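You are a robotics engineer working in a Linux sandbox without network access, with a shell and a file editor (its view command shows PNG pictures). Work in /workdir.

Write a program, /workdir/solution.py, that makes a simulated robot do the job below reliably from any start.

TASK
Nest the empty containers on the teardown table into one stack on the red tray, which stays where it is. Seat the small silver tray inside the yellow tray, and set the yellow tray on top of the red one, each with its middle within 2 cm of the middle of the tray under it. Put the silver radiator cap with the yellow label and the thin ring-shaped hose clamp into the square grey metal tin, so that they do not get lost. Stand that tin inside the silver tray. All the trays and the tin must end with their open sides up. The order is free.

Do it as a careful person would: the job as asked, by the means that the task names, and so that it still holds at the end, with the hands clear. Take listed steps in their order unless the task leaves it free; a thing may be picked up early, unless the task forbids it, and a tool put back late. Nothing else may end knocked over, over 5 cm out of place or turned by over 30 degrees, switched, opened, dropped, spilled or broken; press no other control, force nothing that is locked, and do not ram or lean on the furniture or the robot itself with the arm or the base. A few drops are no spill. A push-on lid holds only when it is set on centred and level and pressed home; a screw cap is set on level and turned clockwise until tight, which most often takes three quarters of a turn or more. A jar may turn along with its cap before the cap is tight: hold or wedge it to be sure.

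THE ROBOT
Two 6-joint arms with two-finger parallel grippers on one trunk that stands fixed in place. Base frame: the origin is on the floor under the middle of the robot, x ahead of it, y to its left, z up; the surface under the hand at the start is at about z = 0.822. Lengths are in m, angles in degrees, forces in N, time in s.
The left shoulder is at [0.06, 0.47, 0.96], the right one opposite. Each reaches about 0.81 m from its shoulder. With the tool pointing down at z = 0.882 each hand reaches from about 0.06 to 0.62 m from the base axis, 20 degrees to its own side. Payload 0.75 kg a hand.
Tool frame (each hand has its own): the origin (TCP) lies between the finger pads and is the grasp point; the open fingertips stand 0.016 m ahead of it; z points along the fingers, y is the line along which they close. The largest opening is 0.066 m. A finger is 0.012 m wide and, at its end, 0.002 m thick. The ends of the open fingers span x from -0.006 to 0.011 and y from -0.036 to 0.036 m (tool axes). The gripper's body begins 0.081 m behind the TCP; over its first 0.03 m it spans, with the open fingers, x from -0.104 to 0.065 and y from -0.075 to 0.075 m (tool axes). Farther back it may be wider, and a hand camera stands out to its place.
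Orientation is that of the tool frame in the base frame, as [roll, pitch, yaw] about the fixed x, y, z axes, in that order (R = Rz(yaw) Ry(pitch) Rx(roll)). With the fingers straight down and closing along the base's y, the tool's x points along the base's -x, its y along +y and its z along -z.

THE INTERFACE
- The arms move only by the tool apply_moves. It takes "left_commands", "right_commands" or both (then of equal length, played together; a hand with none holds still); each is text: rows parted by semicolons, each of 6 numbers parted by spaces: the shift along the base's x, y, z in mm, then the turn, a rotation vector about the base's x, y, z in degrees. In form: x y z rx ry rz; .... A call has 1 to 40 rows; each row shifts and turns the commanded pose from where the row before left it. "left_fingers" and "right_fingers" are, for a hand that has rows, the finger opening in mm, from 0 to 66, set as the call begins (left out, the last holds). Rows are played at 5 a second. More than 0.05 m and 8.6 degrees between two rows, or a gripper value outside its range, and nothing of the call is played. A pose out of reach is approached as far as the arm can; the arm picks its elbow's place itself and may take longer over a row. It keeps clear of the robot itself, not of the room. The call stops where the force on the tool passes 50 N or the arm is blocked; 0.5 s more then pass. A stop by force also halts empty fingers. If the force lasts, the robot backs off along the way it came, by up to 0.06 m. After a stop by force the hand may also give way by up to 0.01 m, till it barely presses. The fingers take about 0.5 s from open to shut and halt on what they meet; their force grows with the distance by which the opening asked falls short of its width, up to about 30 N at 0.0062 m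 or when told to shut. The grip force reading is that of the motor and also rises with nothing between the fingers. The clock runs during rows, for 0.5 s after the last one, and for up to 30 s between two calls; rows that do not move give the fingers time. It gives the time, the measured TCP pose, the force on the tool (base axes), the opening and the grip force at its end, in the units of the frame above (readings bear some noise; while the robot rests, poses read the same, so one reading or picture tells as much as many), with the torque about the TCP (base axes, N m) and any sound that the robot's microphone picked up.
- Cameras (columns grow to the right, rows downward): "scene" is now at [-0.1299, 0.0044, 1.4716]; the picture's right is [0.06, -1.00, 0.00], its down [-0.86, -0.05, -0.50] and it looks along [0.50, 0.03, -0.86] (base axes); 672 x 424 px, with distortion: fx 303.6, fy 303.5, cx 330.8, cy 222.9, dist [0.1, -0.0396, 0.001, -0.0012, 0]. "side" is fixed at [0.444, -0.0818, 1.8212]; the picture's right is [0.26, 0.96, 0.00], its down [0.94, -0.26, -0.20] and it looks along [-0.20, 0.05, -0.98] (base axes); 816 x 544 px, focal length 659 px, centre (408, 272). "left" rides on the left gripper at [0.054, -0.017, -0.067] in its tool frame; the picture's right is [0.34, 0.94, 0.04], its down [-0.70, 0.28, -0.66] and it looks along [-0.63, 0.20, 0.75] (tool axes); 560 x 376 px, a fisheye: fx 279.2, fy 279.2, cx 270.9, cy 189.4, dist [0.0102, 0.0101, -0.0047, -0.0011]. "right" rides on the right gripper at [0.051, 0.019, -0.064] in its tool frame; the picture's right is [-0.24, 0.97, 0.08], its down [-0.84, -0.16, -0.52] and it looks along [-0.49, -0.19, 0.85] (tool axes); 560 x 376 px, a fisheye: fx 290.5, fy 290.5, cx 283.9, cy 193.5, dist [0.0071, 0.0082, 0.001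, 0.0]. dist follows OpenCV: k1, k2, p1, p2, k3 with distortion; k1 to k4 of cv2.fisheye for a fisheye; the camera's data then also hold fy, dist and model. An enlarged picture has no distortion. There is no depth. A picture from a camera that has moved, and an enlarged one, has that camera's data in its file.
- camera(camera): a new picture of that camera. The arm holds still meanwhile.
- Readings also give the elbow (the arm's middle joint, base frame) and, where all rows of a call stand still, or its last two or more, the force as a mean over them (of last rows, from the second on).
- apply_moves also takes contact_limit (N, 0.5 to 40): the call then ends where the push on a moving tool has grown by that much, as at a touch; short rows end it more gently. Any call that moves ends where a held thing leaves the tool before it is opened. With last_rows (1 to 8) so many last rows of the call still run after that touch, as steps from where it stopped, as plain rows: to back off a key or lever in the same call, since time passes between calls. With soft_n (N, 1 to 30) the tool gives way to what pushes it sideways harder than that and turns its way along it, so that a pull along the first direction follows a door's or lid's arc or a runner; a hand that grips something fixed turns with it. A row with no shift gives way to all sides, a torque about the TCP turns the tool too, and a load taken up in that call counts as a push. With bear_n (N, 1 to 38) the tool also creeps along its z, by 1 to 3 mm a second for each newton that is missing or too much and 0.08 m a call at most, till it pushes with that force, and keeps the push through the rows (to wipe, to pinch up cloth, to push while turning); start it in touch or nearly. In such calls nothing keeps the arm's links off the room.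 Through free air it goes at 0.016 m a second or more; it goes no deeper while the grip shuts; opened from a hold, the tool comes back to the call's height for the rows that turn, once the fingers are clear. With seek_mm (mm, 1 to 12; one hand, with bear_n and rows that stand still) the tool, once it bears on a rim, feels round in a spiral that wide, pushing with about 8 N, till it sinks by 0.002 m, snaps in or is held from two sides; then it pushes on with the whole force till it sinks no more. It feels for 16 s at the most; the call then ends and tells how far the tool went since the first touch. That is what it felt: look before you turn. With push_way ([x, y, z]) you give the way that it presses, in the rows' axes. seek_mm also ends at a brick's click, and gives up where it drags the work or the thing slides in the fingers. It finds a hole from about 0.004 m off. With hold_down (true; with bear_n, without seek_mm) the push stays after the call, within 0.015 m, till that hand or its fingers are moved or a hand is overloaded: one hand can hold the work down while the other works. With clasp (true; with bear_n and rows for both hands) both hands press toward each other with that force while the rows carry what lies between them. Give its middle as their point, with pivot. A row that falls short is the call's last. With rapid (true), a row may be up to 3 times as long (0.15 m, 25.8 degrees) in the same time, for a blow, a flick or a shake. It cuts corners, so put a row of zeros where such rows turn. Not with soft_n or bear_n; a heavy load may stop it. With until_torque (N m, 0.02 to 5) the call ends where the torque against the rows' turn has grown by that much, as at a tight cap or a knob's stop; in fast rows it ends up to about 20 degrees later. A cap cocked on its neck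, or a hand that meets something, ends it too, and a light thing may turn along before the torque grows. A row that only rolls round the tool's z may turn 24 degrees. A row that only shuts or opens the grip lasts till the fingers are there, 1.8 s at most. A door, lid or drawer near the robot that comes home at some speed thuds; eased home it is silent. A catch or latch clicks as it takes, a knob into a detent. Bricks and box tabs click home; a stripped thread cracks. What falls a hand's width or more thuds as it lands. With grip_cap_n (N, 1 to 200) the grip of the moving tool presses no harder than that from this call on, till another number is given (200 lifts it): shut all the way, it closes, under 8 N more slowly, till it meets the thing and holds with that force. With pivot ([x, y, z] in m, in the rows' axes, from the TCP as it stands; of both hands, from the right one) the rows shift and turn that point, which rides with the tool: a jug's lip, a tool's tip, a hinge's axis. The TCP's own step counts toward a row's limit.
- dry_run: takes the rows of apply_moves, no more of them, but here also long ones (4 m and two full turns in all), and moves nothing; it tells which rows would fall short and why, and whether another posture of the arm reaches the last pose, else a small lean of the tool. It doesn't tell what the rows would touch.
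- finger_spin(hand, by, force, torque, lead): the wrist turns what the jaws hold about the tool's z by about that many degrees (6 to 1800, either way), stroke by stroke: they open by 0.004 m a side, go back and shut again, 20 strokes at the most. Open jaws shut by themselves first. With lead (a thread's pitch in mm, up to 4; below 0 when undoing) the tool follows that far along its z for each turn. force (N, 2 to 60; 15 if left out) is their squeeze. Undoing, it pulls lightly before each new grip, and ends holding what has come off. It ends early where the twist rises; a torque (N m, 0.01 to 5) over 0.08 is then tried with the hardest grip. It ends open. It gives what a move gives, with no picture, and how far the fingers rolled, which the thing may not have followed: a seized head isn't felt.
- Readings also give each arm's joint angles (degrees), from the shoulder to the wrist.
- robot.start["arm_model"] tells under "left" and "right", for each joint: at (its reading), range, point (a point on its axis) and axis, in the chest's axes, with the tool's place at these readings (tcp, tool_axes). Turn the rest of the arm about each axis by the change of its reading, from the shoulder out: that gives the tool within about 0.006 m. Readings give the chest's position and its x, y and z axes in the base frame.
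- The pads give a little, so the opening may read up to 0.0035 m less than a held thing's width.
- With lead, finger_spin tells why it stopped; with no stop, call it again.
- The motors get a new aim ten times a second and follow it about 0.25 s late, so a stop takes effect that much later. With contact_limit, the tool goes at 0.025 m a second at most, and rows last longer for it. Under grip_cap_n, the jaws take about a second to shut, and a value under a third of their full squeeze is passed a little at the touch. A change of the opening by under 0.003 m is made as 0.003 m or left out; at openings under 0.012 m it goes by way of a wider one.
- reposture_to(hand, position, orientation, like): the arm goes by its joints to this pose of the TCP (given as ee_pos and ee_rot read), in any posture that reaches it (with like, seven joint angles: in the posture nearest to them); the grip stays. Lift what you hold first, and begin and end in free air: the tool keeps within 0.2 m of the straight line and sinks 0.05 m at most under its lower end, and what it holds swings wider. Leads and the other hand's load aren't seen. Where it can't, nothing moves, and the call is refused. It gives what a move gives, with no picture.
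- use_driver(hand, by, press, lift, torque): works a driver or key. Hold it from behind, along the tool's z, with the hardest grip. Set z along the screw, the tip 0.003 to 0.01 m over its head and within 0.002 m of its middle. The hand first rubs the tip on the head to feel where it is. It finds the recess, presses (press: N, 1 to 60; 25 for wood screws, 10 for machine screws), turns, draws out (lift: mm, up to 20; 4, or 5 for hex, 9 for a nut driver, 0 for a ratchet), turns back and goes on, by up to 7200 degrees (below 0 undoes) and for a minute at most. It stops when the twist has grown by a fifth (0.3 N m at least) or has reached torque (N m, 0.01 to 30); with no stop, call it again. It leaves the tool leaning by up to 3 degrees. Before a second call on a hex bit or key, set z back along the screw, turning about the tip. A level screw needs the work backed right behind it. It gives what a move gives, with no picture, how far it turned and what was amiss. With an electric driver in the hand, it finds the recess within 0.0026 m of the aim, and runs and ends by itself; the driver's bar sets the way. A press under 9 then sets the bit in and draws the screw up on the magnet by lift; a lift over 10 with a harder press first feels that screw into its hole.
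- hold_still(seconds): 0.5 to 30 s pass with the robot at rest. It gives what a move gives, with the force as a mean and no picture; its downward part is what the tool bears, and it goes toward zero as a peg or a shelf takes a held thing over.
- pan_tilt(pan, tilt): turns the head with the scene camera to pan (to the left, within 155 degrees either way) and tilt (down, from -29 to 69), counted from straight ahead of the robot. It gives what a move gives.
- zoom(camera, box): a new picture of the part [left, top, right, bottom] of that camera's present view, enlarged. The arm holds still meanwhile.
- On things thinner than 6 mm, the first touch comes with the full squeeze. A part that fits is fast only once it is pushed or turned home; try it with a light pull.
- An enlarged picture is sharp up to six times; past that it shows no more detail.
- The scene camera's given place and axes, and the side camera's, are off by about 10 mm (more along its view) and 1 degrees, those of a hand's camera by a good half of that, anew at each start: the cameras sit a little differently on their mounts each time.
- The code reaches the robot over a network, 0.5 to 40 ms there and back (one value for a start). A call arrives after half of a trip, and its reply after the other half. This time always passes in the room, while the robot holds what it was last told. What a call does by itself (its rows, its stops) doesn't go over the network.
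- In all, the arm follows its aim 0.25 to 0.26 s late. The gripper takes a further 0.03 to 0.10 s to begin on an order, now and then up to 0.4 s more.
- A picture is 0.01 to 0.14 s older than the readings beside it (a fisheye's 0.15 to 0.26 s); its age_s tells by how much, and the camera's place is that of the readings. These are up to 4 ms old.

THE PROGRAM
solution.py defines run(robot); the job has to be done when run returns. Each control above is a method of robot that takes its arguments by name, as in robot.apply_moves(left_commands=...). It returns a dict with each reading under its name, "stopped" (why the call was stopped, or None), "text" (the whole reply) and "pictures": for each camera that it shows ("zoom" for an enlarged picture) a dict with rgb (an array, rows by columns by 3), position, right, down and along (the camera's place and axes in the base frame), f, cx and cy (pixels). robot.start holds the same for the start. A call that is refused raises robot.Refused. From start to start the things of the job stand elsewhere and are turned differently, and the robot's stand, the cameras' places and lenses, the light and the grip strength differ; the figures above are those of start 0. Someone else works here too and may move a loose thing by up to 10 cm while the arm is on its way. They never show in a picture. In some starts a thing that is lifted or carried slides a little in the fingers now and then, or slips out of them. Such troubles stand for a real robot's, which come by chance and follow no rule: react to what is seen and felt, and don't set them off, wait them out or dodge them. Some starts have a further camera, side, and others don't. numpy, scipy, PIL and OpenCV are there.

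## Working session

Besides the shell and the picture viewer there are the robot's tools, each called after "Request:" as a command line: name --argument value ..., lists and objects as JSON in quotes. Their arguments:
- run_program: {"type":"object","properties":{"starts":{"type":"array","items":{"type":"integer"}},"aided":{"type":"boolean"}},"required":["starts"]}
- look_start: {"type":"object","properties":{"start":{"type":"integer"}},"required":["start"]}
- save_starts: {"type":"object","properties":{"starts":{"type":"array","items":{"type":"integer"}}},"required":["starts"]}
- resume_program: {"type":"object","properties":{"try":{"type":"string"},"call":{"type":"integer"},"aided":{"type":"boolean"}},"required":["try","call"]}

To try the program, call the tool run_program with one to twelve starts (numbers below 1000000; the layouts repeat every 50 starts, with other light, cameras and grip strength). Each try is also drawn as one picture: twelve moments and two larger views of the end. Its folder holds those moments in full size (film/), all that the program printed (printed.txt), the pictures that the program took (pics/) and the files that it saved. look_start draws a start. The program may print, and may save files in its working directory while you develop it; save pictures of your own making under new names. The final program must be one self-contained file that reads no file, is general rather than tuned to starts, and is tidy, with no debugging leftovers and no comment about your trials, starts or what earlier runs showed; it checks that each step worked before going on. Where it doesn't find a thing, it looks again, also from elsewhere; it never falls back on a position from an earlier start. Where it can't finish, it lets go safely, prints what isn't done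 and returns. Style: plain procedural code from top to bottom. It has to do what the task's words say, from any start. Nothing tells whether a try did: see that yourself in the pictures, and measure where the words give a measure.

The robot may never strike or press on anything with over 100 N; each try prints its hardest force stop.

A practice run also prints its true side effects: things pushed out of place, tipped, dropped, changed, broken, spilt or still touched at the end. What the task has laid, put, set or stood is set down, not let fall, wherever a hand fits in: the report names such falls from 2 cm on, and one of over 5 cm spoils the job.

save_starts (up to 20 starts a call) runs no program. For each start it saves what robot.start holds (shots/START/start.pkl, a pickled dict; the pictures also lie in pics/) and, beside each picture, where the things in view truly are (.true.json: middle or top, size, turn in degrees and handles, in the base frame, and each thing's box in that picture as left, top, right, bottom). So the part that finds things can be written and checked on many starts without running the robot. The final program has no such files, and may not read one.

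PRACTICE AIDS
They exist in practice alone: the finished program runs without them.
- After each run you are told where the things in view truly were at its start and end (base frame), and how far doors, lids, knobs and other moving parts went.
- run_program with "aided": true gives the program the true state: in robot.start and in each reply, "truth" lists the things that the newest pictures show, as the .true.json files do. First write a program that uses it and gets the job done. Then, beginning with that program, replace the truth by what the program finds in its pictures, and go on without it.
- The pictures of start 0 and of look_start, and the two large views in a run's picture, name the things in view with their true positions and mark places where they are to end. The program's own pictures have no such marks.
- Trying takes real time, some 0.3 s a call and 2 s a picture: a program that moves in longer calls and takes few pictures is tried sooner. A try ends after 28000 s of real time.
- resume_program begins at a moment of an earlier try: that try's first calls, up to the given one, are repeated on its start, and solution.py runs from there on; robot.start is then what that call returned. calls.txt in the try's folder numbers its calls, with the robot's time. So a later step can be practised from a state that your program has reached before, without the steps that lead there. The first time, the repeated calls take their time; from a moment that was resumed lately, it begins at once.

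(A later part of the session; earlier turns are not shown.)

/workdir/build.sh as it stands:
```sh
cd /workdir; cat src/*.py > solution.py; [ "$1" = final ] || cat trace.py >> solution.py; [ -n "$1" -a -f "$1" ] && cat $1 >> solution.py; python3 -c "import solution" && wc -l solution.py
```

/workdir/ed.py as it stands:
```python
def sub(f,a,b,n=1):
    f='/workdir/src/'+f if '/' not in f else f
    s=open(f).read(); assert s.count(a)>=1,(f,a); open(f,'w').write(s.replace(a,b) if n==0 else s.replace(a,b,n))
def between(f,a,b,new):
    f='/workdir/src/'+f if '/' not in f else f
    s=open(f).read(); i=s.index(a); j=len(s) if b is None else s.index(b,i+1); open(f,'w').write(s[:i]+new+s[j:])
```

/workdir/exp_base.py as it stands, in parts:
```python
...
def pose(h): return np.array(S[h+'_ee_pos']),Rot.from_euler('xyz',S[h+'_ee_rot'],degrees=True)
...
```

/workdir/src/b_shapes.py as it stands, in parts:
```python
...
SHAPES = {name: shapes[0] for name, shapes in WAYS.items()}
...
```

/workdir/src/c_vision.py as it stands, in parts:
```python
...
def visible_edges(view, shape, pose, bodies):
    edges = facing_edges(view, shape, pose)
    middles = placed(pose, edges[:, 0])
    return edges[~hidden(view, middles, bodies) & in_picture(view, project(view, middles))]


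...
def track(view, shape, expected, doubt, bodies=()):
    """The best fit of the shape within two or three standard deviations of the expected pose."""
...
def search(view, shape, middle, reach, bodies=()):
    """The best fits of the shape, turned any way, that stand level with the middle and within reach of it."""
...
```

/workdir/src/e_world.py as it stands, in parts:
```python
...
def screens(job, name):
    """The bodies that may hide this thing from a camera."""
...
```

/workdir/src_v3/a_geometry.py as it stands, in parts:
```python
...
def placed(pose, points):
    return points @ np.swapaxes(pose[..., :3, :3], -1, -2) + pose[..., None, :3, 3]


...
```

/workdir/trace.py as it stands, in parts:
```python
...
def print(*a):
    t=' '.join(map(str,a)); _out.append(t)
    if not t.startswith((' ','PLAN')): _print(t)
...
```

View /workdir/v/a.png

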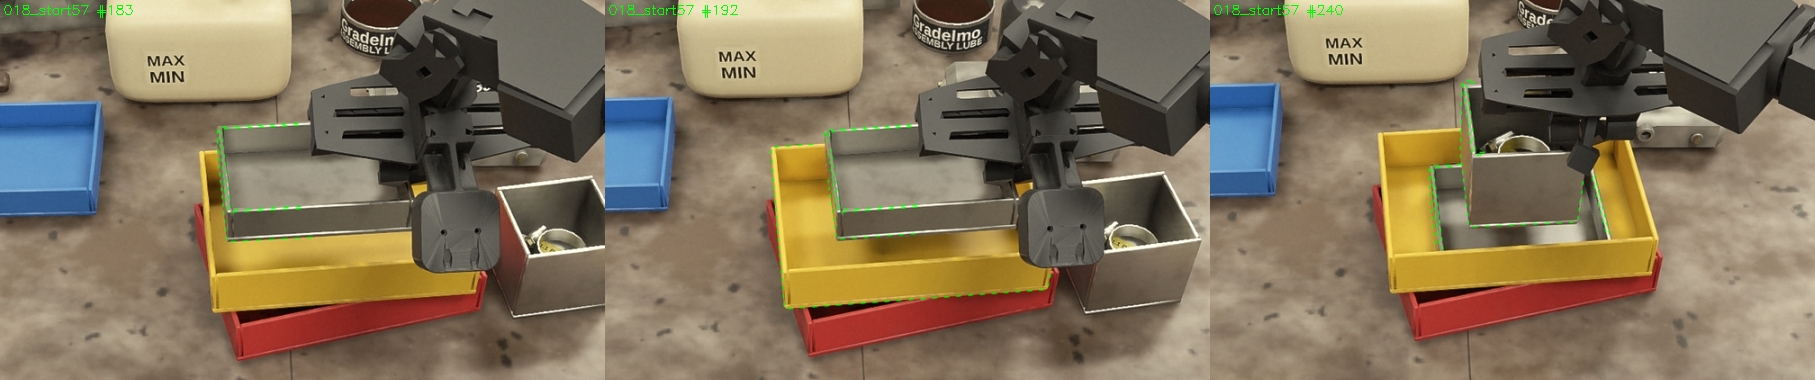

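```bash
cd /workdir && cat > t25.py <<'E'
import sys,glob,re,numpy as np
R={}
for f in sorted(glob.glob(f'runs/{sys.argv[1]}*/trace.txt')):
    for l in open(f):
        m=re.search(r'load (\w+) over base \[(.*?)\] tilt (\S+) TRUE \[(.*?)\] tilt (\d+)',l)
        if m and m[1] in('yel','sil','tin'):
            e,t=np.array(m[2].split(),float),np.array(m[4].split(),float)
            if {'yel':44,'sil':44,'tin':30}[m[1]]<e[2]<{'yel':60,'sil':60,'tin':48}[m[1]]: R.setdefault(m[1],[]).append([*(e-t),int(m[5])])
for k,v in R.items():
    v=np.array(v); print(k,len(v),'mean',v.mean(0).round(1),'sd',v.std(0).round(1),'max',abs(v).max(0).round(1),'tilts',np.bincount(v[:,3].astype(int)))
E
python3 t25.py '01[578]'
```

```text
yel 47 mean [-0.8  0.   0.8  0.7] sd [1.6 0.6 1.7 0.6] max [4.2 1.4 5.3 3. ] tilts [18 27  1  1]
sil 36 mean [ 1.6  0.7 -1.1  1.3] sd [3.6 1.6 3.4 1.1] max [13.3  5.7 11.5  4. ] tilts [ 8 17  6  3  2]
tin 36 mean [2.1 0.4 0.6 0.9] sd [2.1 0.8 2.1 0.6] max [9.4 1.9 5.3 2. ] tilts [ 7 24  5]
```

```bash
cd /workdir && python3 - <<'E'
from ed import *
between('g_act.py','    fit = track(view, SHAPES[name], pose, doubt, screens(job, name))','        surprise, gain','''    bodies = screens(job, name)
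    fit = track(view, SHAPES[name], pose, doubt, bodies)
    if fit.match > least_match:
        if held and fit.shape.metal:
            # From afar, a half-hidden shining rim shows its direction but not its distance.
            ray = placed(fit.pose, visible_edges(view, fit.shape, fit.pose, bodies)[:, 0]).mean(0) - view.pose[:3, 3]
            doubt[:3, :3] += np.outer(ray, ray)
''')
E
sed -n 20,42p src/g_act.py; sh build.sh
```

```text
def sight(job, hand, view, name, least_match, slide=np.zeros((6, 6))):
    """Corrects the hand by a standing thing in its own view, or by its load, which may slide, in the scene camera's."""
    tool, held = tool_pose(job, hand), name == hand.load
    pose = load_pose(job, hand) if held else job.poses[name]
    if not held:
        view.pose = tool @ hand.camera
    there = lever(tool, pose)
    doubt = there @ hand.doubt @ there.T + slide + fit_bias(view, SHAPES[name], pose) + spread(1, 1, 0.4, 0.4)
    bodies = screens(job, name)
    fit = track(view, SHAPES[name], pose, doubt, bodies)
    if fit.match > least_match:
        if held and fit.shape.metal:
            # From afar, a half-hidden shining rim shows its direction but not its distance.
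            ray = placed(fit.pose, visible_edges(view, fit.shape, fit.pose, bodies)[:, 0]).mean(0) - view.pose[:3, 3]
            doubt[:3, :3] += np.outer(ray, ray)
        surprise, gain = step_between(pose, fit.pose), hand.doubt @ there.T @ inv(doubt)
        if held:
            hand.grip = inv(nudged(pose, slide @ inv(doubt) @ surprise)) @ tool
        reading, tool = read_pose(job.readings, hand), nudged(tool, gain @ (surprise if held else -surprise))
        hand.error, hand.error_heading = step_between(reading, tool), heading_of(hand, reading[:3, 3])
        hand.doubt = hand.doubt - gain @ (doubt - inv(inv(doubt) + fit.information)) @ gain.T
    return fit
1444 solution.py
```

Request:
run_program --starts '[57,59,25,63,107,109,105,114,121,100]' --aided true

```text
start 57: the program ran to its end; ended at 576 s after 277 calls; force stops 0; side effects: none; picture: runs/019_start57/film.png
truly, at the start (base frame, m): bolt tray middle [0.375, 0.127, 0.839], turned -86.0 degrees; sorting tray middle [0.516, 0.235, 0.845], turned -88.0 degrees; parts tray middle [0.541, -0.054, 0.845], turned 106.0 degrees; radiator cap middle [0.423, -0.293, 0.838], turned -94.0 degrees; screw tin middle [0.54, -0.225, 0.86], turned -170.0 degrees; hose clamp middle [0.373, -0.105, 0.831], turned 88.0 degrees; fitted oil filter middle [0.721, -0.17, 0.916], turned -89.0 degrees
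truly, at the end (base frame, m): bolt tray middle [0.543, -0.054, 0.883], turned -85.0 degrees; sorting tray middle [0.546, -0.052, 0.885], turned -84.0 degrees; parts tray middle [0.541, -0.054, 0.845], turned 106.0 degrees; radiator cap middle [0.559, -0.056, 0.89], turned -112.0 degrees; screw tin middle [0.546, -0.056, 0.908], turned -175.0 degrees; hose clamp middle [0.564, -0.062, 0.907], turned 71.0 degrees; camshaft middle [0.394, -0.735, 0.85], turned -88.0 degrees; wiring harness middle [0.446, -0.77, 0.863], turned -88.0 degrees; valve spring middle [0.577, 0.514, 0.851], turned -130.0 degrees; maxi fuse middle [0.58, 0.44, 0.83], turned -121.0 degrees; rocker arm middle [0.594, 0.585, 0.836], turned -113.0 degrees; relay middle [0.639, 0.496, 0.844], turned 163.0 degrees
the silver tray is not where it was
the tin has slid in the fingers
Done.
calls 277 pictures 169 cpu 210

start 59: the program ran to its end; ended at 453 s after 227 calls; force stops 0; side effects: none; picture: runs/019_start59/film.png
truly, at the start (base frame, m): bolt tray middle [0.363, 0.248, 0.833], turned -80.0 degrees; sorting tray middle [0.496, 0.298, 0.839], turned -77.0 degrees; parts tray middle [0.504, 0.015, 0.839], turned -81.0 degrees; radiator cap middle [0.394, -0.145, 0.832], turned 99.0 degrees; screw tin middle [0.48, -0.278, 0.854], turned 36.0 degrees; hose clamp middle [0.362, 0.054, 0.825], turned -46.0 degrees
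truly, at the end (base frame, m): bolt tray middle [0.507, 0.016, 0.877], turned -72.0 degrees; sorting tray middle [0.507, 0.014, 0.879], turned -71.0 degrees; parts tray middle [0.504, 0.015, 0.839], turned -81.0 degrees; radiator cap middle [0.504, 0.01, 0.884], turned 61.0 degrees; screw tin middle [0.505, 0.013, 0.902], turned 16.0 degrees; hose clamp middle [0.504, 0.017, 0.901], turned -52.0 degrees; camshaft middle [0.454, -0.691, 0.843], turned -84.0 degrees; valve spring middle [0.577, 0.523, 0.845], turned -118.0 degrees; rocker arm middle [0.548, 0.634, 0.83], turned -117.0 degrees; wiring harness middle [0.508, -0.722, 0.857], turned -84.0 degrees
Done.
calls 227 pictures 127 cpu 114

start 25: the program ran to its end; ended at 465 s after 239 calls; force stops 0; side effects: none; picture: runs/019_start25/film.png
truly, at the start (base frame, m): bolt tray middle [0.324, 0.086, 0.84], turned -89.0 degrees; sorting tray middle [0.461, 0.087, 0.846], turned -91.0 degrees; parts tray middle [0.459, -0.16, 0.846], turned 178.0 degrees; radiator cap middle [0.301, -0.337, 0.839], turned -119.0 degrees; screw tin middle [0.5, -0.418, 0.861], turned -89.0 degrees; hose clamp middle [0.299, -0.155, 0.832], turned -115.0 degrees; fitted oil filter middle [0.619, -0.319, 0.916], turned -44.0 degrees; oil filter housing middle [0.619, -0.319, 0.849], turned -44.0 degrees; wiring harness middle [0.574, -0.615, 0.853], turned -81.0 degrees; piston tray middle [0.624, 0.14, 0.841], turned -84.0 degrees; coolant tank cap middle [0.739, -0.11, 0.947], turned -96.0 degrees
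truly, at the end (base frame, m): bolt tray middle [0.459, -0.158, 0.884], turned -12.0 degrees; sorting tray middle [0.463, -0.158, 0.886], turned -12.0 degrees; parts tray middle [0.459, -0.16, 0.846], turned 178.0 degrees; radiator cap middle [0.459, -0.161, 0.891], turned -119.0 degrees; screw tin middle [0.452, -0.157, 0.909], turned -103.0 degrees; hose clamp middle [0.429, -0.162, 0.896], turned -106.0 degrees; camshaft middle [0.266, -0.827, 0.85], turned -93.0 degrees; wiring harness middle [0.315, -0.867, 0.864], turned -93.0 degrees; valve spring middle [0.554, 0.4, 0.852], turned 162.0 degrees; wiring harness middle [0.574, -0.615, 0.853], turned -81.0 degrees; rocker arm middle [0.588, 0.469, 0.836], turned -118.0 degrees; timing cover middle [0.475, -0.848, 0.871], turned -113.0 degrees; valve lifter middle [0.621, 0.625, 0.839], turned 45.0 degrees
Done.
calls 239 pictures 140 cpu 144

start 63: the program ran to its end; ended at 471 s after 233 calls; force stops 0; side effects: none; picture: runs/019_start63/film.png
truly, at the start (base frame, m): bolt tray middle [0.345, 0.197, 0.842], turned -87.0 degrees; sorting tray middle [0.492, 0.169, 0.848], turned -92.0 degrees; parts tray middle [0.506, -0.082, 0.848], turned -79.0 degrees; radiator cap middle [0.526, -0.241, 0.841], turned 87.0 degrees; screw tin middle [0.51, -0.38, 0.863], turned 84.0 degrees; hose clamp middle [0.368, -0.022, 0.834], turned -138.0 degrees; fitted oil filter middle [0.683, -0.149, 0.918], turned -72.0 degrees
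truly, at the end (base frame, m): bolt tray middle [0.504, -0.074, 0.886], turned -90.0 degrees; sorting tray middle [0.509, -0.078, 0.888], turned -91.0 degrees; parts tray middle [0.506, -0.082, 0.848], turned -79.0 degrees; radiator cap middle [0.507, -0.078, 0.893], turned 43.0 degrees; screw tin middle [0.509, -0.077, 0.911], turned 89.0 degrees; hose clamp middle [0.512, -0.075, 0.91], turned -140.0 degrees; camshaft middle [0.408, -0.778, 0.852], turned -86.0 degrees; valve spring middle [0.567, 0.41, 0.854], turned -118.0 degrees; wiring harness middle [0.461, -0.812, 0.866], turned -86.0 degrees; rocker arm middle [0.572, 0.547, 0.838], turned -111.0 degrees; relay middle [0.59, 0.471, 0.846], turned -161.0 degrees; flange bolt middle [0.619, 0.586, 0.835], turned -171.0 degrees
Done.
calls 233 pictures 130 cpu 126

start 107: the program ran to its end; ended at 521 s after 251 calls; force stops 0; side effects: none; picture: runs/019_start107/film.png
truly, at the start (base frame, m): bolt tray middle [0.375, 0.127, 0.839], turned -86.0 degrees; sorting tray middle [0.516, 0.235, 0.845], turned -88.0 degrees; parts tray middle [0.541, -0.054, 0.845], turned 106.0 degrees; radiator cap middle [0.423, -0.293, 0.838], turned -94.0 degrees; screw tin middle [0.54, -0.225, 0.86], turned -170.0 degrees; hose clamp middle [0.373, -0.105, 0.831], turned 88.0 degrees
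truly, at the end (base frame, m): bolt tray middle [0.548, -0.052, 0.883], turned -85.0 degrees; sorting tray middle [0.544, -0.051, 0.885], turned -84.0 degrees; parts tray middle [0.543, -0.054, 0.845], turned 106.0 degrees; radiator cap middle [0.554, -0.061, 0.89], turned -134.0 degrees; screw tin middle [0.548, -0.053, 0.908], turned -176.0 degrees; hose clamp middle [0.542, -0.05, 0.907], turned 49.0 degrees; camshaft middle [0.394, -0.735, 0.85], turned -88.0 degrees; wiring harness middle [0.446, -0.77, 0.863], turned -88.0 degrees; valve spring middle [0.577, 0.514, 0.851], turned -130.0 degrees; maxi fuse middle [0.58, 0.44, 0.83], turned -121.0 degrees; rocker arm middle [0.594, 0.585, 0.836], turned -113.0 degrees; relay middle [0.639, 0.496, 0.844], turned 163.0 degrees
the tin is not where it was
Done.
calls 251 pictures 145 cpu 152

start 109: the program ran to its end; ended at 575 s after 272 calls; force stops 0; side effects: screw tin was dropped, not set down; screw tin was let fall 5 cm into its place; picture: runs/019_start109/film.png
truly, at the start (base frame, m): bolt tray middle [0.363, 0.248, 0.833], turned -80.0 degrees; sorting tray middle [0.496, 0.298, 0.839], turned -77.0 degrees; parts tray middle [0.504, 0.015, 0.839], turned -81.0 degrees; radiator cap middle [0.394, -0.145, 0.832], turned 99.0 degrees; screw tin middle [0.48, -0.278, 0.854], turned 36.0 degrees; hose clamp middle [0.362, 0.054, 0.825], turned -46.0 degrees
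truly, at the end (base frame, m): bolt tray middle [0.506, 0.02, 0.877], turned -71.0 degrees; sorting tray middle [0.505, 0.017, 0.879], turned -71.0 degrees; parts tray middle [0.504, 0.015, 0.839], turned -81.0 degrees; radiator cap middle [0.526, 0.004, 0.896], turned 107.0 degrees; screw tin middle [0.513, 0.013, 0.913], turned 27.0 degrees; hose clamp middle [0.517, 0.03, 0.897], turned -50.0 degrees; camshaft middle [0.454, -0.691, 0.843], turned -84.0 degrees; valve spring middle [0.577, 0.523, 0.845], turned -118.0 degrees; wiring harness middle [0.508, -0.722, 0.857], turned -84.0 degrees; rocker arm middle [0.548, 0.634, 0.83], turned -117.0 degrees; relay middle [0.631, 0.532, 0.838], turned 160.0 degrees; maxi fuse middle [0.621, 0.467, 0.824], turned -103.0 degrees
the cap is not where it was
stopped in row 6 (right hand): the held thing left the tool; the commanded pose is now the measured one
the tin is not between the fingers
no plan for silver tray
Not done: the cap is not in its place at the tin; the silver tray is not in its place at the yellow tray; the tin is not in its place at the silver tray
calls 272 pictures 173 cpu 268

start 105: the program ran to its end; ended at 493 s after 246 calls; force stops 0; side effects: none; picture: runs/019_start105/film.png
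truly, at the start (base frame, m): bolt tray middle [0.324, 0.153, 0.84], turned -85.0 degrees; sorting tray middle [0.44, 0.344, 0.846], turned -104.0 degrees; parts tray middle [0.475, -0.029, 0.846], turned -85.0 degrees; radiator cap middle [0.344, -0.226, 0.838], turned 128.0 degrees; screw tin middle [0.552, -0.196, 0.861], turned 111.0 degrees; hose clamp middle [0.344, -0.095, 0.832], turned 165.0 degrees; piston tray middle [0.619, 0.284, 0.841], turned -85.0 degrees
truly, at the end (base frame, m): bolt tray middle [0.482, -0.026, 0.884], turned -74.0 degrees; sorting tray middle [0.479, -0.028, 0.886], turned -74.0 degrees; parts tray middle [0.475, -0.029, 0.846], turned -85.0 degrees; radiator cap middle [0.485, -0.034, 0.89], turned 149.0 degrees; screw tin middle [0.483, -0.028, 0.909], turned 106.0 degrees; hose clamp middle [0.48, -0.022, 0.907], turned 152.0 degrees; camshaft middle [0.392, -0.723, 0.85], turned -85.0 degrees; wiring harness middle [0.445, -0.755, 0.863], turned -85.0 degrees; rocker arm middle [0.537, 0.604, 0.836], turned -110.0 degrees; valve spring middle [0.564, 0.546, 0.852], turned -152.0 degrees; relay middle [0.605, 0.495, 0.844], turned 159.0 degrees; flange bolt middle [0.596, 0.589, 0.832], turned -51.0 degrees; flange bolt middle [0.583, 0.644, 0.832], turned -171.0 degrees; valve lifter middle [0.548, 0.763, 0.839], turned 52.0 degrees; socket middle [0.64, 0.508, 0.845], turned 84.0 degrees; maxi fuse middle [0.616, 0.431, 0.83], turned -95.0 degrees
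the cap is not where it was
Done.
calls 246 pictures 141 cpu 132

start 114: the program ran to its end; ended at 449 s after 239 calls; force stops 0; side effects: none; picture: runs/019_start114/film.png
truly, at the start (base frame, m): bolt tray middle [0.344, 0.225, 0.83], turned -85.0 degrees; sorting tray middle [0.476, 0.276, 0.836], turned -85.0 degrees; parts tray middle [0.392, 0.008, 0.836], turned 124.0 degrees; radiator cap middle [0.46, -0.21, 0.829], turned -149.0 degrees; screw tin middle [0.485, -0.316, 0.851], turned 50.0 degrees; hose clamp middle [0.343, -0.205, 0.822], turned -143.0 degrees; fitted oil filter middle [0.626, -0.137, 0.906], turned -85.0 degrees
truly, at the end (base frame, m): bolt tray middle [0.39, 0.006, 0.874], turned -68.0 degrees; sorting tray middle [0.393, 0.006, 0.876], turned -66.0 degrees; parts tray middle [0.392, 0.008, 0.836], turned 124.0 degrees; radiator cap middle [0.39, 0.008, 0.881], turned -101.0 degrees; screw tin middle [0.389, 0.005, 0.899], turned 111.0 degrees; hose clamp middle [0.387, 0.0, 0.897], turned -120.0 degrees; camshaft middle [0.373, -0.727, 0.84], turned -87.0 degrees; wiring harness middle [0.426, -0.761, 0.854], turned -87.0 degrees; valve spring middle [0.521, 0.517, 0.842], turned 167.0 degrees; rocker arm middle [0.551, 0.596, 0.826], turned -112.0 degrees; relay middle [0.615, 0.477, 0.834], turned 162.0 degrees; maxi fuse middle [0.587, 0.412, 0.82], turned -113.0 degrees; flange bolt middle [0.611, 0.579, 0.822], turned -53.0 degrees
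the tin is not where it was
Done.
calls 239 pictures 136 cpu 128

start 121: the program ran to its end; ended at 452 s after 231 calls; force stops 0; side effects: none; picture: runs/019_start121/film.png
truly, at the start (base frame, m): bolt tray middle [0.318, 0.237, 0.836], turned -84.0 degrees; sorting tray middle [0.481, 0.254, 0.842], turned -87.0 degrees; parts tray middle [0.484, -0.069, 0.842], turned 170.0 degrees; radiator cap middle [0.399, -0.327, 0.834], turned -7.0 degrees; screw tin middle [0.566, -0.244, 0.857], turned -140.0 degrees; hose clamp middle [0.435, -0.186, 0.828], turned -136.0 degrees; fitted oil filter middle [0.707, -0.218, 0.912], turned -89.0 degrees
truly, at the end (base frame, m): bolt tray middle [0.484, -0.066, 0.88], turned -1.0 degrees; sorting tray middle [0.486, -0.071, 0.882], turned -180.0 degrees; parts tray middle [0.484, -0.069, 0.842], turned 170.0 degrees; radiator cap middle [0.48, -0.062, 0.886], turned 43.0 degrees; screw tin middle [0.48, -0.064, 0.905], turned -91.0 degrees; hose clamp middle [0.48, -0.063, 0.904], turned -138.0 degrees; camshaft middle [0.389, -0.777, 0.846], turned -86.0 degrees; valve spring middle [0.535, 0.433, 0.848], turned -175.0 degrees; wiring harness middle [0.442, -0.81, 0.86], turned -86.0 degrees; rocker arm middle [0.556, 0.548, 0.832], turned -111.0 degrees; relay middle [0.592, 0.476, 0.84], turned -176.0 degrees; valve lifter middle [0.57, 0.707, 0.835], turned 51.0 degrees; flange bolt middle [0.603, 0.587, 0.828], turned -172.0 degrees; flange bolt middle [0.615, 0.531, 0.828], turned -52.0 degrees
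Done.
calls 231 pictures 127 cpu 121

start 100: the program ran to its end; ended at 449 s after 219 calls; force stops 0; side effects: none; picture: runs/019_start100/film.png
truly, at the start (base frame, m): bolt tray middle [0.349, 0.233, 0.836], turned -84.0 degrees; sorting tray middle [0.493, 0.188, 0.842], turned -88.0 degrees; parts tray middle [0.473, -0.041, 0.842], turned -87.0 degrees; radiator cap middle [0.351, -0.197, 0.835], turned -141.0 degrees; screw tin middle [0.384, -0.293, 0.857], turned -70.0 degrees; hose clamp middle [0.341, 0.006, 0.828], turned 126.0 degrees
truly, at the end (base frame, m): bolt tray middle [0.472, -0.039, 0.88], turned -97.0 degrees; sorting tray middle [0.473, -0.043, 0.882], turned -97.0 degrees; parts tray middle [0.473, -0.042, 0.842], turned -87.0 degrees; radiator cap middle [0.468, -0.041, 0.887], turned -131.0 degrees; screw tin middle [0.47, -0.039, 0.905], turned -97.0 degrees; hose clamp middle [0.465, -0.035, 0.904], turned 128.0 degrees; camshaft middle [0.369, -0.748, 0.846], turned -87.0 degrees; wiring harness middle [0.422, -0.783, 0.86], turned -87.0 degrees; valve spring middle [0.549, 0.469, 0.848], turned -137.0 degrees; rocker arm middle [0.554, 0.569, 0.832], turned -100.0 degrees; relay middle [0.603, 0.493, 0.84], turned 146.0 degrees
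Done.
calls 219 pictures 121 cpu 124
```

```bash
cd /workdir && python3 t25.py 019; grep -B12 -A70 "TEXT" runs/019_start109/trace.txt | grep -v "sight [ry]" | sed 's/ err .*//; s/ from guess.*//; s/  */ /g' | cut -c1-110 | head -74; echo; grep -B14 -A8 "^the tin has slid" runs/019_start57/trace.txt | sed 's/ err .*//; s/ from guess.*//; s/  */ /g' | cut -c1-110
```

```text
yel 10 mean [-1.5  0.2  1.3  0.8] sd [1.1 0.4 1.1 0.6] max [3.4 1.2 4.  2. ] tilts [3 6 1]
sil 12 mean [-0.2  0.1 -0.   2. ] sd [1.9 1.3 1.3 1.2] max [4.2 2.7 2.3 4. ] tilts [1 4 3 2 2]
tin 12 mean [ 3.2 -0.2 -1.1  1.1] sd [6.3 1.1 3.9 0.8] max [14.3  2.4  7.9  2. ] tilts [3 5 4]
 #213 scene tin m0.73 n90 ok [-0.3 -0.4 0.4 -0.1 -0.1 0.0]
 #214 move right [ 1.6 38.4 1.6] miss [-0.2 0.0 -3.3 -0.3 0.2 0.3] strain 0.00
 #215 grip m0.38 n59 [0.0 0.0 0.0 0.0 0.0 0.0] open 3.4
 #216 scene tin m0.72 n87 ok [-0.8 -0.5 0.8 -0.1 -0.2 -0.0]
 #217 move right [ 2.5 38.2 2.9] miss [ 0.6 0.0 -1.2 -0.1 -0.2 -0.1] strain 0.00
 #218 grip m0.45 n60 [-0.4 0.6 0.6 0.4 -0.1 0.5] open 3.4
 #219 scene tin m0.71 n82 ok [-1.4 -1.1 -0.4 -0.3 -0.3 -0.2]
 #220 move right [ 2.6 38.7 1.2] miss [-0.9 0.6 -1.8 -0.4 0.1 -0.3] strain 0.00
 #221 grip m0.43 n60 [ 0.2 -0.2 -0.0 -0.2 -0.1 -0.0] open 3.4
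 #222 scene tin m0.76 n79 ok [ 0.1 -1.4 0.2 0.2 -0.1 0.1]
 TEXT 223 stopped in row 6 (right hand): the held thing left the tool; the commanded pose is now the measured 
stopped in row 6 (right hand): the held thing left the tool; the commanded pose is now the measured one
the tin is not between the fingers
 #226 move right [-244.3 -562.0 83.2] miss [ 1.7 -0.8 13.4 1.0 -0.6 -0.2] strain 0.00
 #230 fit clamp m0.42 w0 [742.2 -63.5 826.6] yaw -51.1 tilt 9.3
 #231 fit clamp m0.29 w0 [647.0 -80.3 806.5] yaw 96.3 tilt 11.9
 #232 fit clamp m0.28 w0 [692.9 -37.6 812.3] yaw -43.8 tilt 0.4
 #233 fit clamp m0.35 w0 [618.4 -60.4 901.4] yaw -104.2 tilt 2.8
 #234 fit clamp m0.41 w0 [744.8 -63.6 824.6] yaw -51.6 tilt 9.5
 #235 fit clamp m0.32 w0 [643.9 -38.3 849.0] yaw -45.6 tilt 0.4
 #236 fit clamp m0.42 w0 [684.4 -61.2 870.2] yaw 1.7 tilt 11.3
 #237 fit clamp m0.29 w0 [588.2 -64.2 924.0] yaw 104.6 tilt 4.4
 #241 fit cap m0.49 w1 [715.9 -76.4 821.1] yaw 64.6 tilt 1.3
 #242 fit cap m0.37 w2 [584.4 -76.7 817.4] yaw -117.1 tilt 10.5
 #243 fit cap m0.37 w0 [656.6 -72.7 861.6] yaw 38.8 tilt 4.7
 #244 fit cap m0.29 w2 [600.5 470.9 803.9] yaw 73.4 tilt 5.1
 #245 fit cap m0.52 w4 [467.6 -4.5 840.7] yaw 110.8 tilt 4.2
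 #246 fit cap m0.49 w1 [722.9 -76.5 816.5] yaw -139.5 tilt 1.4
 #247 fit cap m0.44 w1 [657.0 -57.1 879.8] yaw -166.3 tilt 1.3
 #248 fit cap m0.51 w3 [674.3 -58.1 847.7] yaw 72.0 tilt 10.4
 #249 fit cap m0.36 w4 [596.6 -72.3 851.6] yaw 71.0 tilt 8.0
 #250 fit tin m0.43 w0 [490.3 13.2 883.6] yaw 26.3 tilt 13.1
 #254 fit tin m0.59 w2 [500.2 73.8 815.4] yaw 102.5 tilt 7.1
 #255 fit tin m0.49 w3 [756.8 -83.3 806.6] yaw 85.2 tilt 1.4
 #256 fit tin m0.41 w3 [741.0 -52.6 795.7] yaw 156.1 tilt 6.6
 #257 fit tin m0.36 w2 [693.7 -28.0 816.0] yaw 88.9 tilt 4.5
 #258 fit tin m0.46 w3 [749.4 -82.1 810.4] yaw 82.4 tilt 3.7
 unsettled tin
 #259 fit silver tray m0.47 w0 [498.2 23.3 852.5] yaw 109.8 tilt 1.1
 #263 fit silver tray m0.31 w1 [758.6 -56.6 816.3] yaw 82.8 tilt 2.6
 #264 fit silver tray m0.29 w2 [705.3 -56.3 809.6] yaw -15.8 tilt 5.3
 #265 fit silver tray m0.29 w2 [559.0 54.1 816.8] yaw 89.5 tilt 7.0
 #266 fit silver tray m0.48 w1 [583.7 266.2 840.4] yaw -72.1 tilt 0.6
 #267 fit silver tray m0.54 w2 [561.1 7.9 807.4] yaw -139.0 tilt 14.0
 #268 fit silver tray m0.56 w2 [505.1 -2.6 808.4] yaw -155.1 tilt 6.9
 #269 fit silver tray m0.46 w2 [496.4 -6.1 847.3] yaw 110.4 tilt 10.9
 #270 fit silver tray m0.47 w0 [497.3 23.5 853.3] yaw 110.0 tilt 0.9
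 unsettled silver tray
 #271 fit yellow tray m0.77 w0 [494.3 20.9 852.0] yaw -70.3 tilt 1.2
 #272 fit red tray m0.88 w0 [495.4 18.7 811.8] yaw 99.7 tilt 0.6
no plan for silver tray
Not done: the cap is not in its place at the tin; the silver tray is not in its place at the yellow tray; the 
calls 272 pictures 173 cpu 268

 #228 sight silver m0.00 n3 NO [0.0 0.0 0.0 0.0 0.0 0.0]
 load tin over base [ 3.1 -0.1 36.0] tilt 0.4 TRUE [-10.0 1.0 43.0] tilt 2
 #230 move right [-3.2 -0.3 3.7] miss [-1.0 0.6 0.3 -0.1 0.0 0.1] strain 0.32
 #231 sight yellow m0.63 n13 ok [ 0.1 0.2 -0.2 0.0 0.0 0.0]
 #231 grip m0.49 n30 [ 0.1 0.1 -0.0 0.1 -0.0 0.1] open 3.3
 #232 scene tin m0.71 n54 ok [ 1.2 -0.1 -0.7 -0.2 -0.0 -0.1]
 #231 sight silver m0.00 n3 NO [0.0 0.0 0.0 0.0 0.0 0.0]
 load tin over base [ 0.3 0.3 39.1] tilt 0.2 TRUE [-14.0 1.0 47.0] tilt 2
 #233 move right [ -0.4 -0.6 -35.3] miss [ 4.4 -4.7 9.8 0.5 -1.3 -0.7] strain 0.23
 #235 touch from #233 moved [-0.9 -1.6 -1.7 -0.0 0.5 -0.6] above aim 8.4
 #236 sight yellow m0.67 n10 ok [-9.1 -1.1 1.8 0.5 0.4 -0.1]
 #236 grip m0.44 n19 [-8.2 -3.6 3.3 -3.5 9.8 -1.5] open 3.3
 #237 scene tin m0.50 n42 NO [0.0 0.0 0.0 0.0 0.0 0.0]
 #237 scene tin m0.52 n47 ok [-0.3 2.4 0.1 0.3 0.1 0.2]
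the tin has slid in the fingers
 #238 move right [ 0.0 0.0 -8.0] miss [ 0.5 0.6 7.7 0.0 -0.2 0.3] strain 0.02
 #241 touch from #238 moved [ 0.6 0.1 0.0 0.4 -0.6 -0.1] above aim 0.2
 #243 move right [ 0.0 0.0 50.7] miss [-1.2 3.1 -6.2 -0.1 0.9 0.6] strain 0.34
 #245 move right [-262.0 -480.0 106.4] miss [-0.2 0.9 18.0 1.4 -1.1 -0.4] strain 0.00
 #249 fit clamp m0.36 w0 [ 743.0 -182.3 829.4] yaw -25.8 tilt 0.7
 #250 fit clamp m0.30 w0 [ 248.5 -101.6 805.9] yaw 3.4 tilt 5.6
 #251 fit clamp m0.19 w0 [ 672.2 -197.9 818.3] yaw -96.7 tilt 0.5
 #252 fit clamp m0.11 w0 [453.6 -20.1 828.1] yaw 14.9 tilt 7.3
```

```bash
cd /workdir && ls && cat src/a_geometry.py src/b_shapes.py
```

```text
a.txt
an_mv.py
an_mv2.py
b.txt
build.sh
dev.py
ed.py
errs.pkl
exp_base.py
exp_mv.py
geo.py
inj_cap.py
inj_parts.py
inj_sag.py
inj_survey.py
jobs
mont.py
pics
runs
shots
solution.py
src
src_old
src_v1
src_v2
src_v3
st.py
start0
summ.py
t1.py
t10.py
t11.py
t12.py
t13.py
t14.py
t15.py
t16.py
t17.py
t18.py
t2.py
t20.py
t21.py
t22.py
t23.py
t24.py
t25.py
t3.py
t4.py
t5.py
t6.py
t7.py
t8.py
t8b.py
t9.pkl
t9.py
tr.sh
trace.py
v
"""Puts the cap and the clamp into the tin and nests the trays and the tin on the red tray.

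Things are found by fitting edge models to the pictures. Each one is moved by a planned grip and
steered by the cameras. After every move the robot looks again, and does next whatever is not yet
as it should be.
"""
from contextlib import suppress
from functools import cache
from itertools import product
from types import SimpleNamespace

import cv2
import numpy as np
from scipy.spatial.transform import Rotation

MM = 0.001
DEG = np.pi / 180
inv = np.linalg.inv
norm = np.linalg.norm


# ---------------------------------------------------------------------------------------------
# Poses are 4 x 4 matrices; most helpers also take stacks of them. A step is a shift and a
# rotation vector in base axes, and a doubt is the covariance of a step.
# ---------------------------------------------------------------------------------------------

def frame(position=(0, 0, 0), turn=(0, 0, 0)):
    """The pose with this position and rotation vector."""
    position, turn = np.broadcast_arrays(np.asarray(position, float), np.asarray(turn, float))
    stack = position.shape[:-1]
    pose = np.tile(np.eye(4), stack + (1, 1))
    pose[..., :3, :3] = Rotation.from_rotvec(turn.reshape(-1, 3).copy()).as_matrix().reshape(stack + (3, 3))
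    pose[..., :3, 3] = position
    return pose


def level(x, y, z, yaw):
    """An upright pose."""
    x, y, z, yaw = np.broadcast_arrays(x, y, z, yaw)
    return frame(np.stack([x, y, z], -1), np.stack([0 * yaw, 0 * yaw, yaw], -1))


def placed(pose, points):
    return points @ np.swapaxes(pose[..., :3, :3], -1, -2) + pose[..., None, :3, 3]


def raised(pose, height):
    return level(0, 0, height, 0) @ pose


def yaw_of(pose):
    return np.arctan2(pose[..., 1, 0], pose[..., 0, 0])


def tilt_of(pose):
    return np.arccos(np.clip(pose[..., 2, 2], -1, 1))


def miss_of(pose, wanted):
    return norm((pose - wanted)[:3, 3])


def nudged(pose, step):
    """The pose shifted by step[:3] and turned about its own origin by step[3:]."""
    step = np.asarray(step, float)
    result = frame(turn=step[..., 3:]) @ pose
    result[..., :3, 3] = pose[..., :3, 3] + step[..., :3]
    return result


def step_between(first, second):
    """The step that nudges the first pose into the second."""
    turn = Rotation.from_matrix(second[:3, :3] @ first[:3, :3].T).as_rotvec()
    return np.r_[second[:3, 3] - first[:3, 3], turn]


def straight(first, second, count=9):
    """Poses along the straight way from the first pose to the second."""
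    return nudged(first, np.linspace(0, 1, count)[:, None] * step_between(first, second))


def spread(across, up, tilt, yaw):
    """A doubt, from standard deviations in millimetres and degrees."""
    return np.diag(np.square([across * MM, across * MM, up * MM, tilt * DEG, tilt * DEG, yaw * DEG]))


def lever(first, second):
    """Turns a small step of the first pose into that of a second pose which is fixed to it."""
    result = np.eye(6)
    result[:3, 3:] = np.cross(second[:3, 3] - first[:3, 3], np.eye(3))
    return result


# ---------------------------------------------------------------------------------------------
# Shapes. A thing's origin is the middle of its foot. Its "blocks" (lowest and highest corner, in
# the frame "core") fill its body. Its "edges" are short pieces, each of six vectors: the middle,
# half of the run, the normals of the two faces that meet there, a way across the edge, and the
# mix of red, green and blue that grows along that way (all zero where any change counts). It
# looks the same again after a turn by its "period", and the fingertips take it at the height
# "tips". Shapes are drawn up in millimetres.
# ---------------------------------------------------------------------------------------------

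UP = np.array([0.0, 0.0, 1.0])
ANY = np.zeros(3)
BRIGHT = np.ones(3) / 3
RED = np.array([0.5, -0.5, 0.0])
YELLOW = np.array([0.0, 0.6, -0.6])
WALL = 4 * MM


def edge(start, end, faces, way, mix, piece=9):
    count = max(1, round(norm(end - start) / piece))
    half = (end - start) / (2 * count)
    return [[(start + (2 * i + 1) * half) * MM, half * MM, *faces, way, mix] for i in range(count)]


def rectangle(half_x, half_y, z):
    return np.array([[half_x, half_y, z], [-half_x, half_y, z], [-half_x, -half_y, z], [half_x, -half_y, z]])


def circle(radius, z):
    angle = np.arange(24) * 15 * DEG
    return np.stack([radius * np.cos(angle), radius * np.sin(angle), np.full(24, z)], 1)


def sides(loop):
    """Start, end and outward normal of each side of an anticlockwise loop."""
    return [(a, b, np.cross(b - a, UP) / norm(b - a)) for a, b in zip(loop, np.roll(loop, -1, 0))]


def brink(loop, flat, mix):
    """Edges between a flat face and its walls; they count only where they are in silhouette."""
    return [e for a, b, out in sides(loop) for e in edge(a, b, (flat, out), -flat - out, mix)]


def uprights(loop, height, mix, piece=9):
    walls = sides(loop)
    return [e for (a, _, out), (_, _, before) in zip(walls, walls[-1:] + walls)
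            for e in edge(a, a + height * UP, (out, before), -out - before, mix, piece)]


def border(loop, mix, piece=9):
    """Edges round a patch that has more of the mix; they show from anywhere above."""
    return [e for a, b, out in sides(loop) for e in edge(a, b, (UP, -UP), -out, mix, piece)]


def make_shape(edges, blocks=(), size=(0, 0, 0), period=360, tips=0, metal=True):
    return SimpleNamespace(edges=np.array(edges), blocks=np.reshape(blocks, (-1, 2, 3)) * MM, core=np.eye(4),
                           size=np.array(size) * MM, period=period * DEG, tips=tips * MM, metal=metal)


def container(length, width, height, tips, colour=ANY):
    """An open box: a coloured one shows by its outline, a metal one mainly by its shining rim."""
    x, y, wall = length / 2, width / 2, WALL / MM
    rounding, bevel = 0.25, 0.85
    foot = rectangle(x - rounding, y - rounding, rounding)
    if colour.any():
        edges = brink(rectangle(x - rounding, y - rounding, height - rounding), UP, colour)
    else:
        edges = border(rectangle(x - bevel, y - bevel, height - rounding), BRIGHT)
        edges += border(rectangle(x - wall + bevel, y - wall + bevel, height - rounding), -BRIGHT)
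    edges += brink(foot, -UP, colour) + uprights(foot, height - 2 * rounding, colour)
    blocks = [[-x, -y, 0, x, y, wall],
              [-x, -y, 0, wall - x, y, height], [x - wall, -y, 0, x, y, height],
              [-x, -y, 0, x, wall - y, height], [-x, y - wall, 0, x, y, height]]
    return make_shape(edges, blocks, (length, width, height), 90 if length == width else 180, tips, not colour.any())


def radiator_cap():
    """A disc with a label and two ears, standing on its plug."""
    edges = border(circle(19.9, 24.1), ANY) + border(rectangle(13, 6, 25.5), 2 * YELLOW, 4)
    edges += border(circle(21.3, 12.6), ANY) + uprights(circle(21.8, 13.5), 8, ANY, 3)
    edges += border(circle(13, 0), ANY) + uprights(circle(13, 1), 10, ANY, 3)
    edges += [e for e in border(rectangle(31.4, 7.4, 21.3), ANY, 4.5) if abs(e[0][0]) > 24 * MM]
    blocks = [[-32, -8, 17, 32, 8, 21], [-19, -10, 13, 19, 10, 24], [-10, -19, 13, 10, 19, 24],
              [-15, -15, 13, 15, 15, 24], [-10, -10, 0, 10, 10, 13]]
    return make_shape(edges, blocks, (66, 45, 26), 180, 11)


def hose_clamp():
    """A ring with a shining rim; its screw lies toward +x."""
    edges = border(circle(19.9, 12), BRIGHT) + border(circle(18.4, 12), -BRIGHT) + brink(circle(19.9, 0), -UP, ANY)
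    edges += [e for e in border(rectangle(3, 12, 8.5) + [23.5, 2.5, 0], BRIGHT, 3) if e[0][0] > 21 * MM]
    return make_shape(edges, [20, -10, 2, 26, 14, 9], (40, 40, 12), 360, 3)


def ways_to_lie(shape, *ways):
    """The upright shape, and one for each other way: angles about x, y and z, and the fingertips' height."""
    shapes = [shape]
    for *angles, tips in ways:
        core = frame(turn=Rotation.from_euler("XYZ", angles, degrees=True).as_rotvec())
        edges = shape.edges.copy()
        edges[:, :5] = edges[:, :5] @ core[:3, :3].T
        core[:3, 3] = *(-core[:2, 2] * shape.size[2] / 2), -edges[:, 0, 2].min()
        edges[:, 0] += core[:3, 3]
        shapes.append(SimpleNamespace(edges=edges, blocks=shape.blocks.copy(), core=core, period=2 * np.pi, tips=tips * MM,
                                      size=np.r_[shape.size[:2], edges[:, 0, 2].max()], metal=shape.metal))
    return shapes


WAYS = {
    "red tray": ways_to_lie(container(200, 140, 40, 11, RED)),
    "yellow tray": ways_to_lie(container(200, 140, 40, 11, YELLOW), (17, 0, 0, 0), (0, 13, 0, 0)),
    "silver tray": ways_to_lie(container(130, 100, 28, 10), (23, 0, 0, 0), (0, 19, 0, 0)),
    "tin": ways_to_lie(container(80, 80, 70, 46), (24, 0, 0, 0), (62, 0, 0, 0), (90, 0, 0, 0)),
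    "cap": ways_to_lie(radiator_cap(), (180, 0, 0, 4), (56, 0, -28, 4), (56, 0, 0, 4), (56, 0, 28, 4)),
    "clamp": ways_to_lie(hose_clamp()),
}
SHAPES = {name: shapes[0] for name, shapes in WAYS.items()}
PARTS = ("cap", "clamp")
BASES = {"cap": "tin", "clamp": "tin", "yellow tray": "red tray", "silver tray": "yellow tray", "tin": "silver tray"}
FINGERTIP = np.array([4.4, 0, 16]) * MM


def is_tipped(shape):
    return abs(shape.core[2, 2]) < 0.99


def outer_block(shape):
    return shape.size * [[[-0.5, -0.5, 0], [0.5, 0.5, 1]]]


def distance_to(pose, blocks, points):
    """How far each point is from the nearest block; inside one, it is below zero."""
    local = placed(inv(pose), points)[:, None]
    gaps = np.maximum(blocks[:, 0] - local, local - blocks[:, 1])
    return (norm(np.maximum(gaps, 0), axis=-1) + np.minimum(gaps.max(-1), 0)).min(1)


def finger_section(opening, back):
    """Corners of the +y finger this far back from its tip, in the tool frame."""
    front, rear = 9.4 + 0.203 * back, -0.6 - 0.351 * back
    inner, outer = opening / 2 + 0.13 + 0.093 * back, opening / 2 + 1.72 + 0.423 * min(back, 55)
    if back > 50:
        front = 31
    return np.array([[x, y, 16 - back] for x, y in ((front, inner), (front, outer), (rear, outer), (rear, inner))])


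def hand_blocks(opening):
    """Blocks that fill the gripper's body and its fingers, at an opening in millimetres."""
    blocks = [[[-104, -75, -250], [65, 75, -81]]]
    for back in range(0, 96, 8):
        corners = np.r_[finger_section(opening, back), finger_section(opening, back + 8)]
        blocks += [[side.min(0), side.max(0)] for side in (corners, corners * [1, -1, 1])]
    return np.array(blocks) * MM


@cache
def hand_balls(opening):
    """Middles and radii of balls that cover the fingers, the hand's camera and the body's underside."""
    balls = [[52, y, -66, 20] for y in (-18, 18)]
    balls += [[x, y, -91, 14] for x, y in product(range(-96, 64, 17), range(-68, 69, 17))]
    for back, mirror in product(range(0, 96, 6), (1, -1)):
        corners = finger_section(opening, back) * [1, mirror, 1]
        balls += [[*point, 0] for point in (*corners, corners[1:3].mean(0))]
    return np.array(balls) * MM


def finger_shape(opening):
    """The outline of both fingers' ends."""
    edges = []
    for mirror in (1, -1):
        tip, root = (finger_section(opening, back) * [1, mirror, 1] for back in (0, 40))
        faces = mirror * np.cross(root - tip, np.roll(root, -1, 0) - root)
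        faces /= norm(faces, axis=1, keepdims=True)
        for k in range(4):
            edges += edge(tip[k], root[k], (faces[k - 1], faces[k]), -faces[k - 1] - faces[k], -BRIGHT, 4.3)
            edges += edge(tip[k], tip[(k + 1) % 4], (UP, faces[k]), -UP - faces[k], -BRIGHT, 2)
    return make_shape(edges)
```

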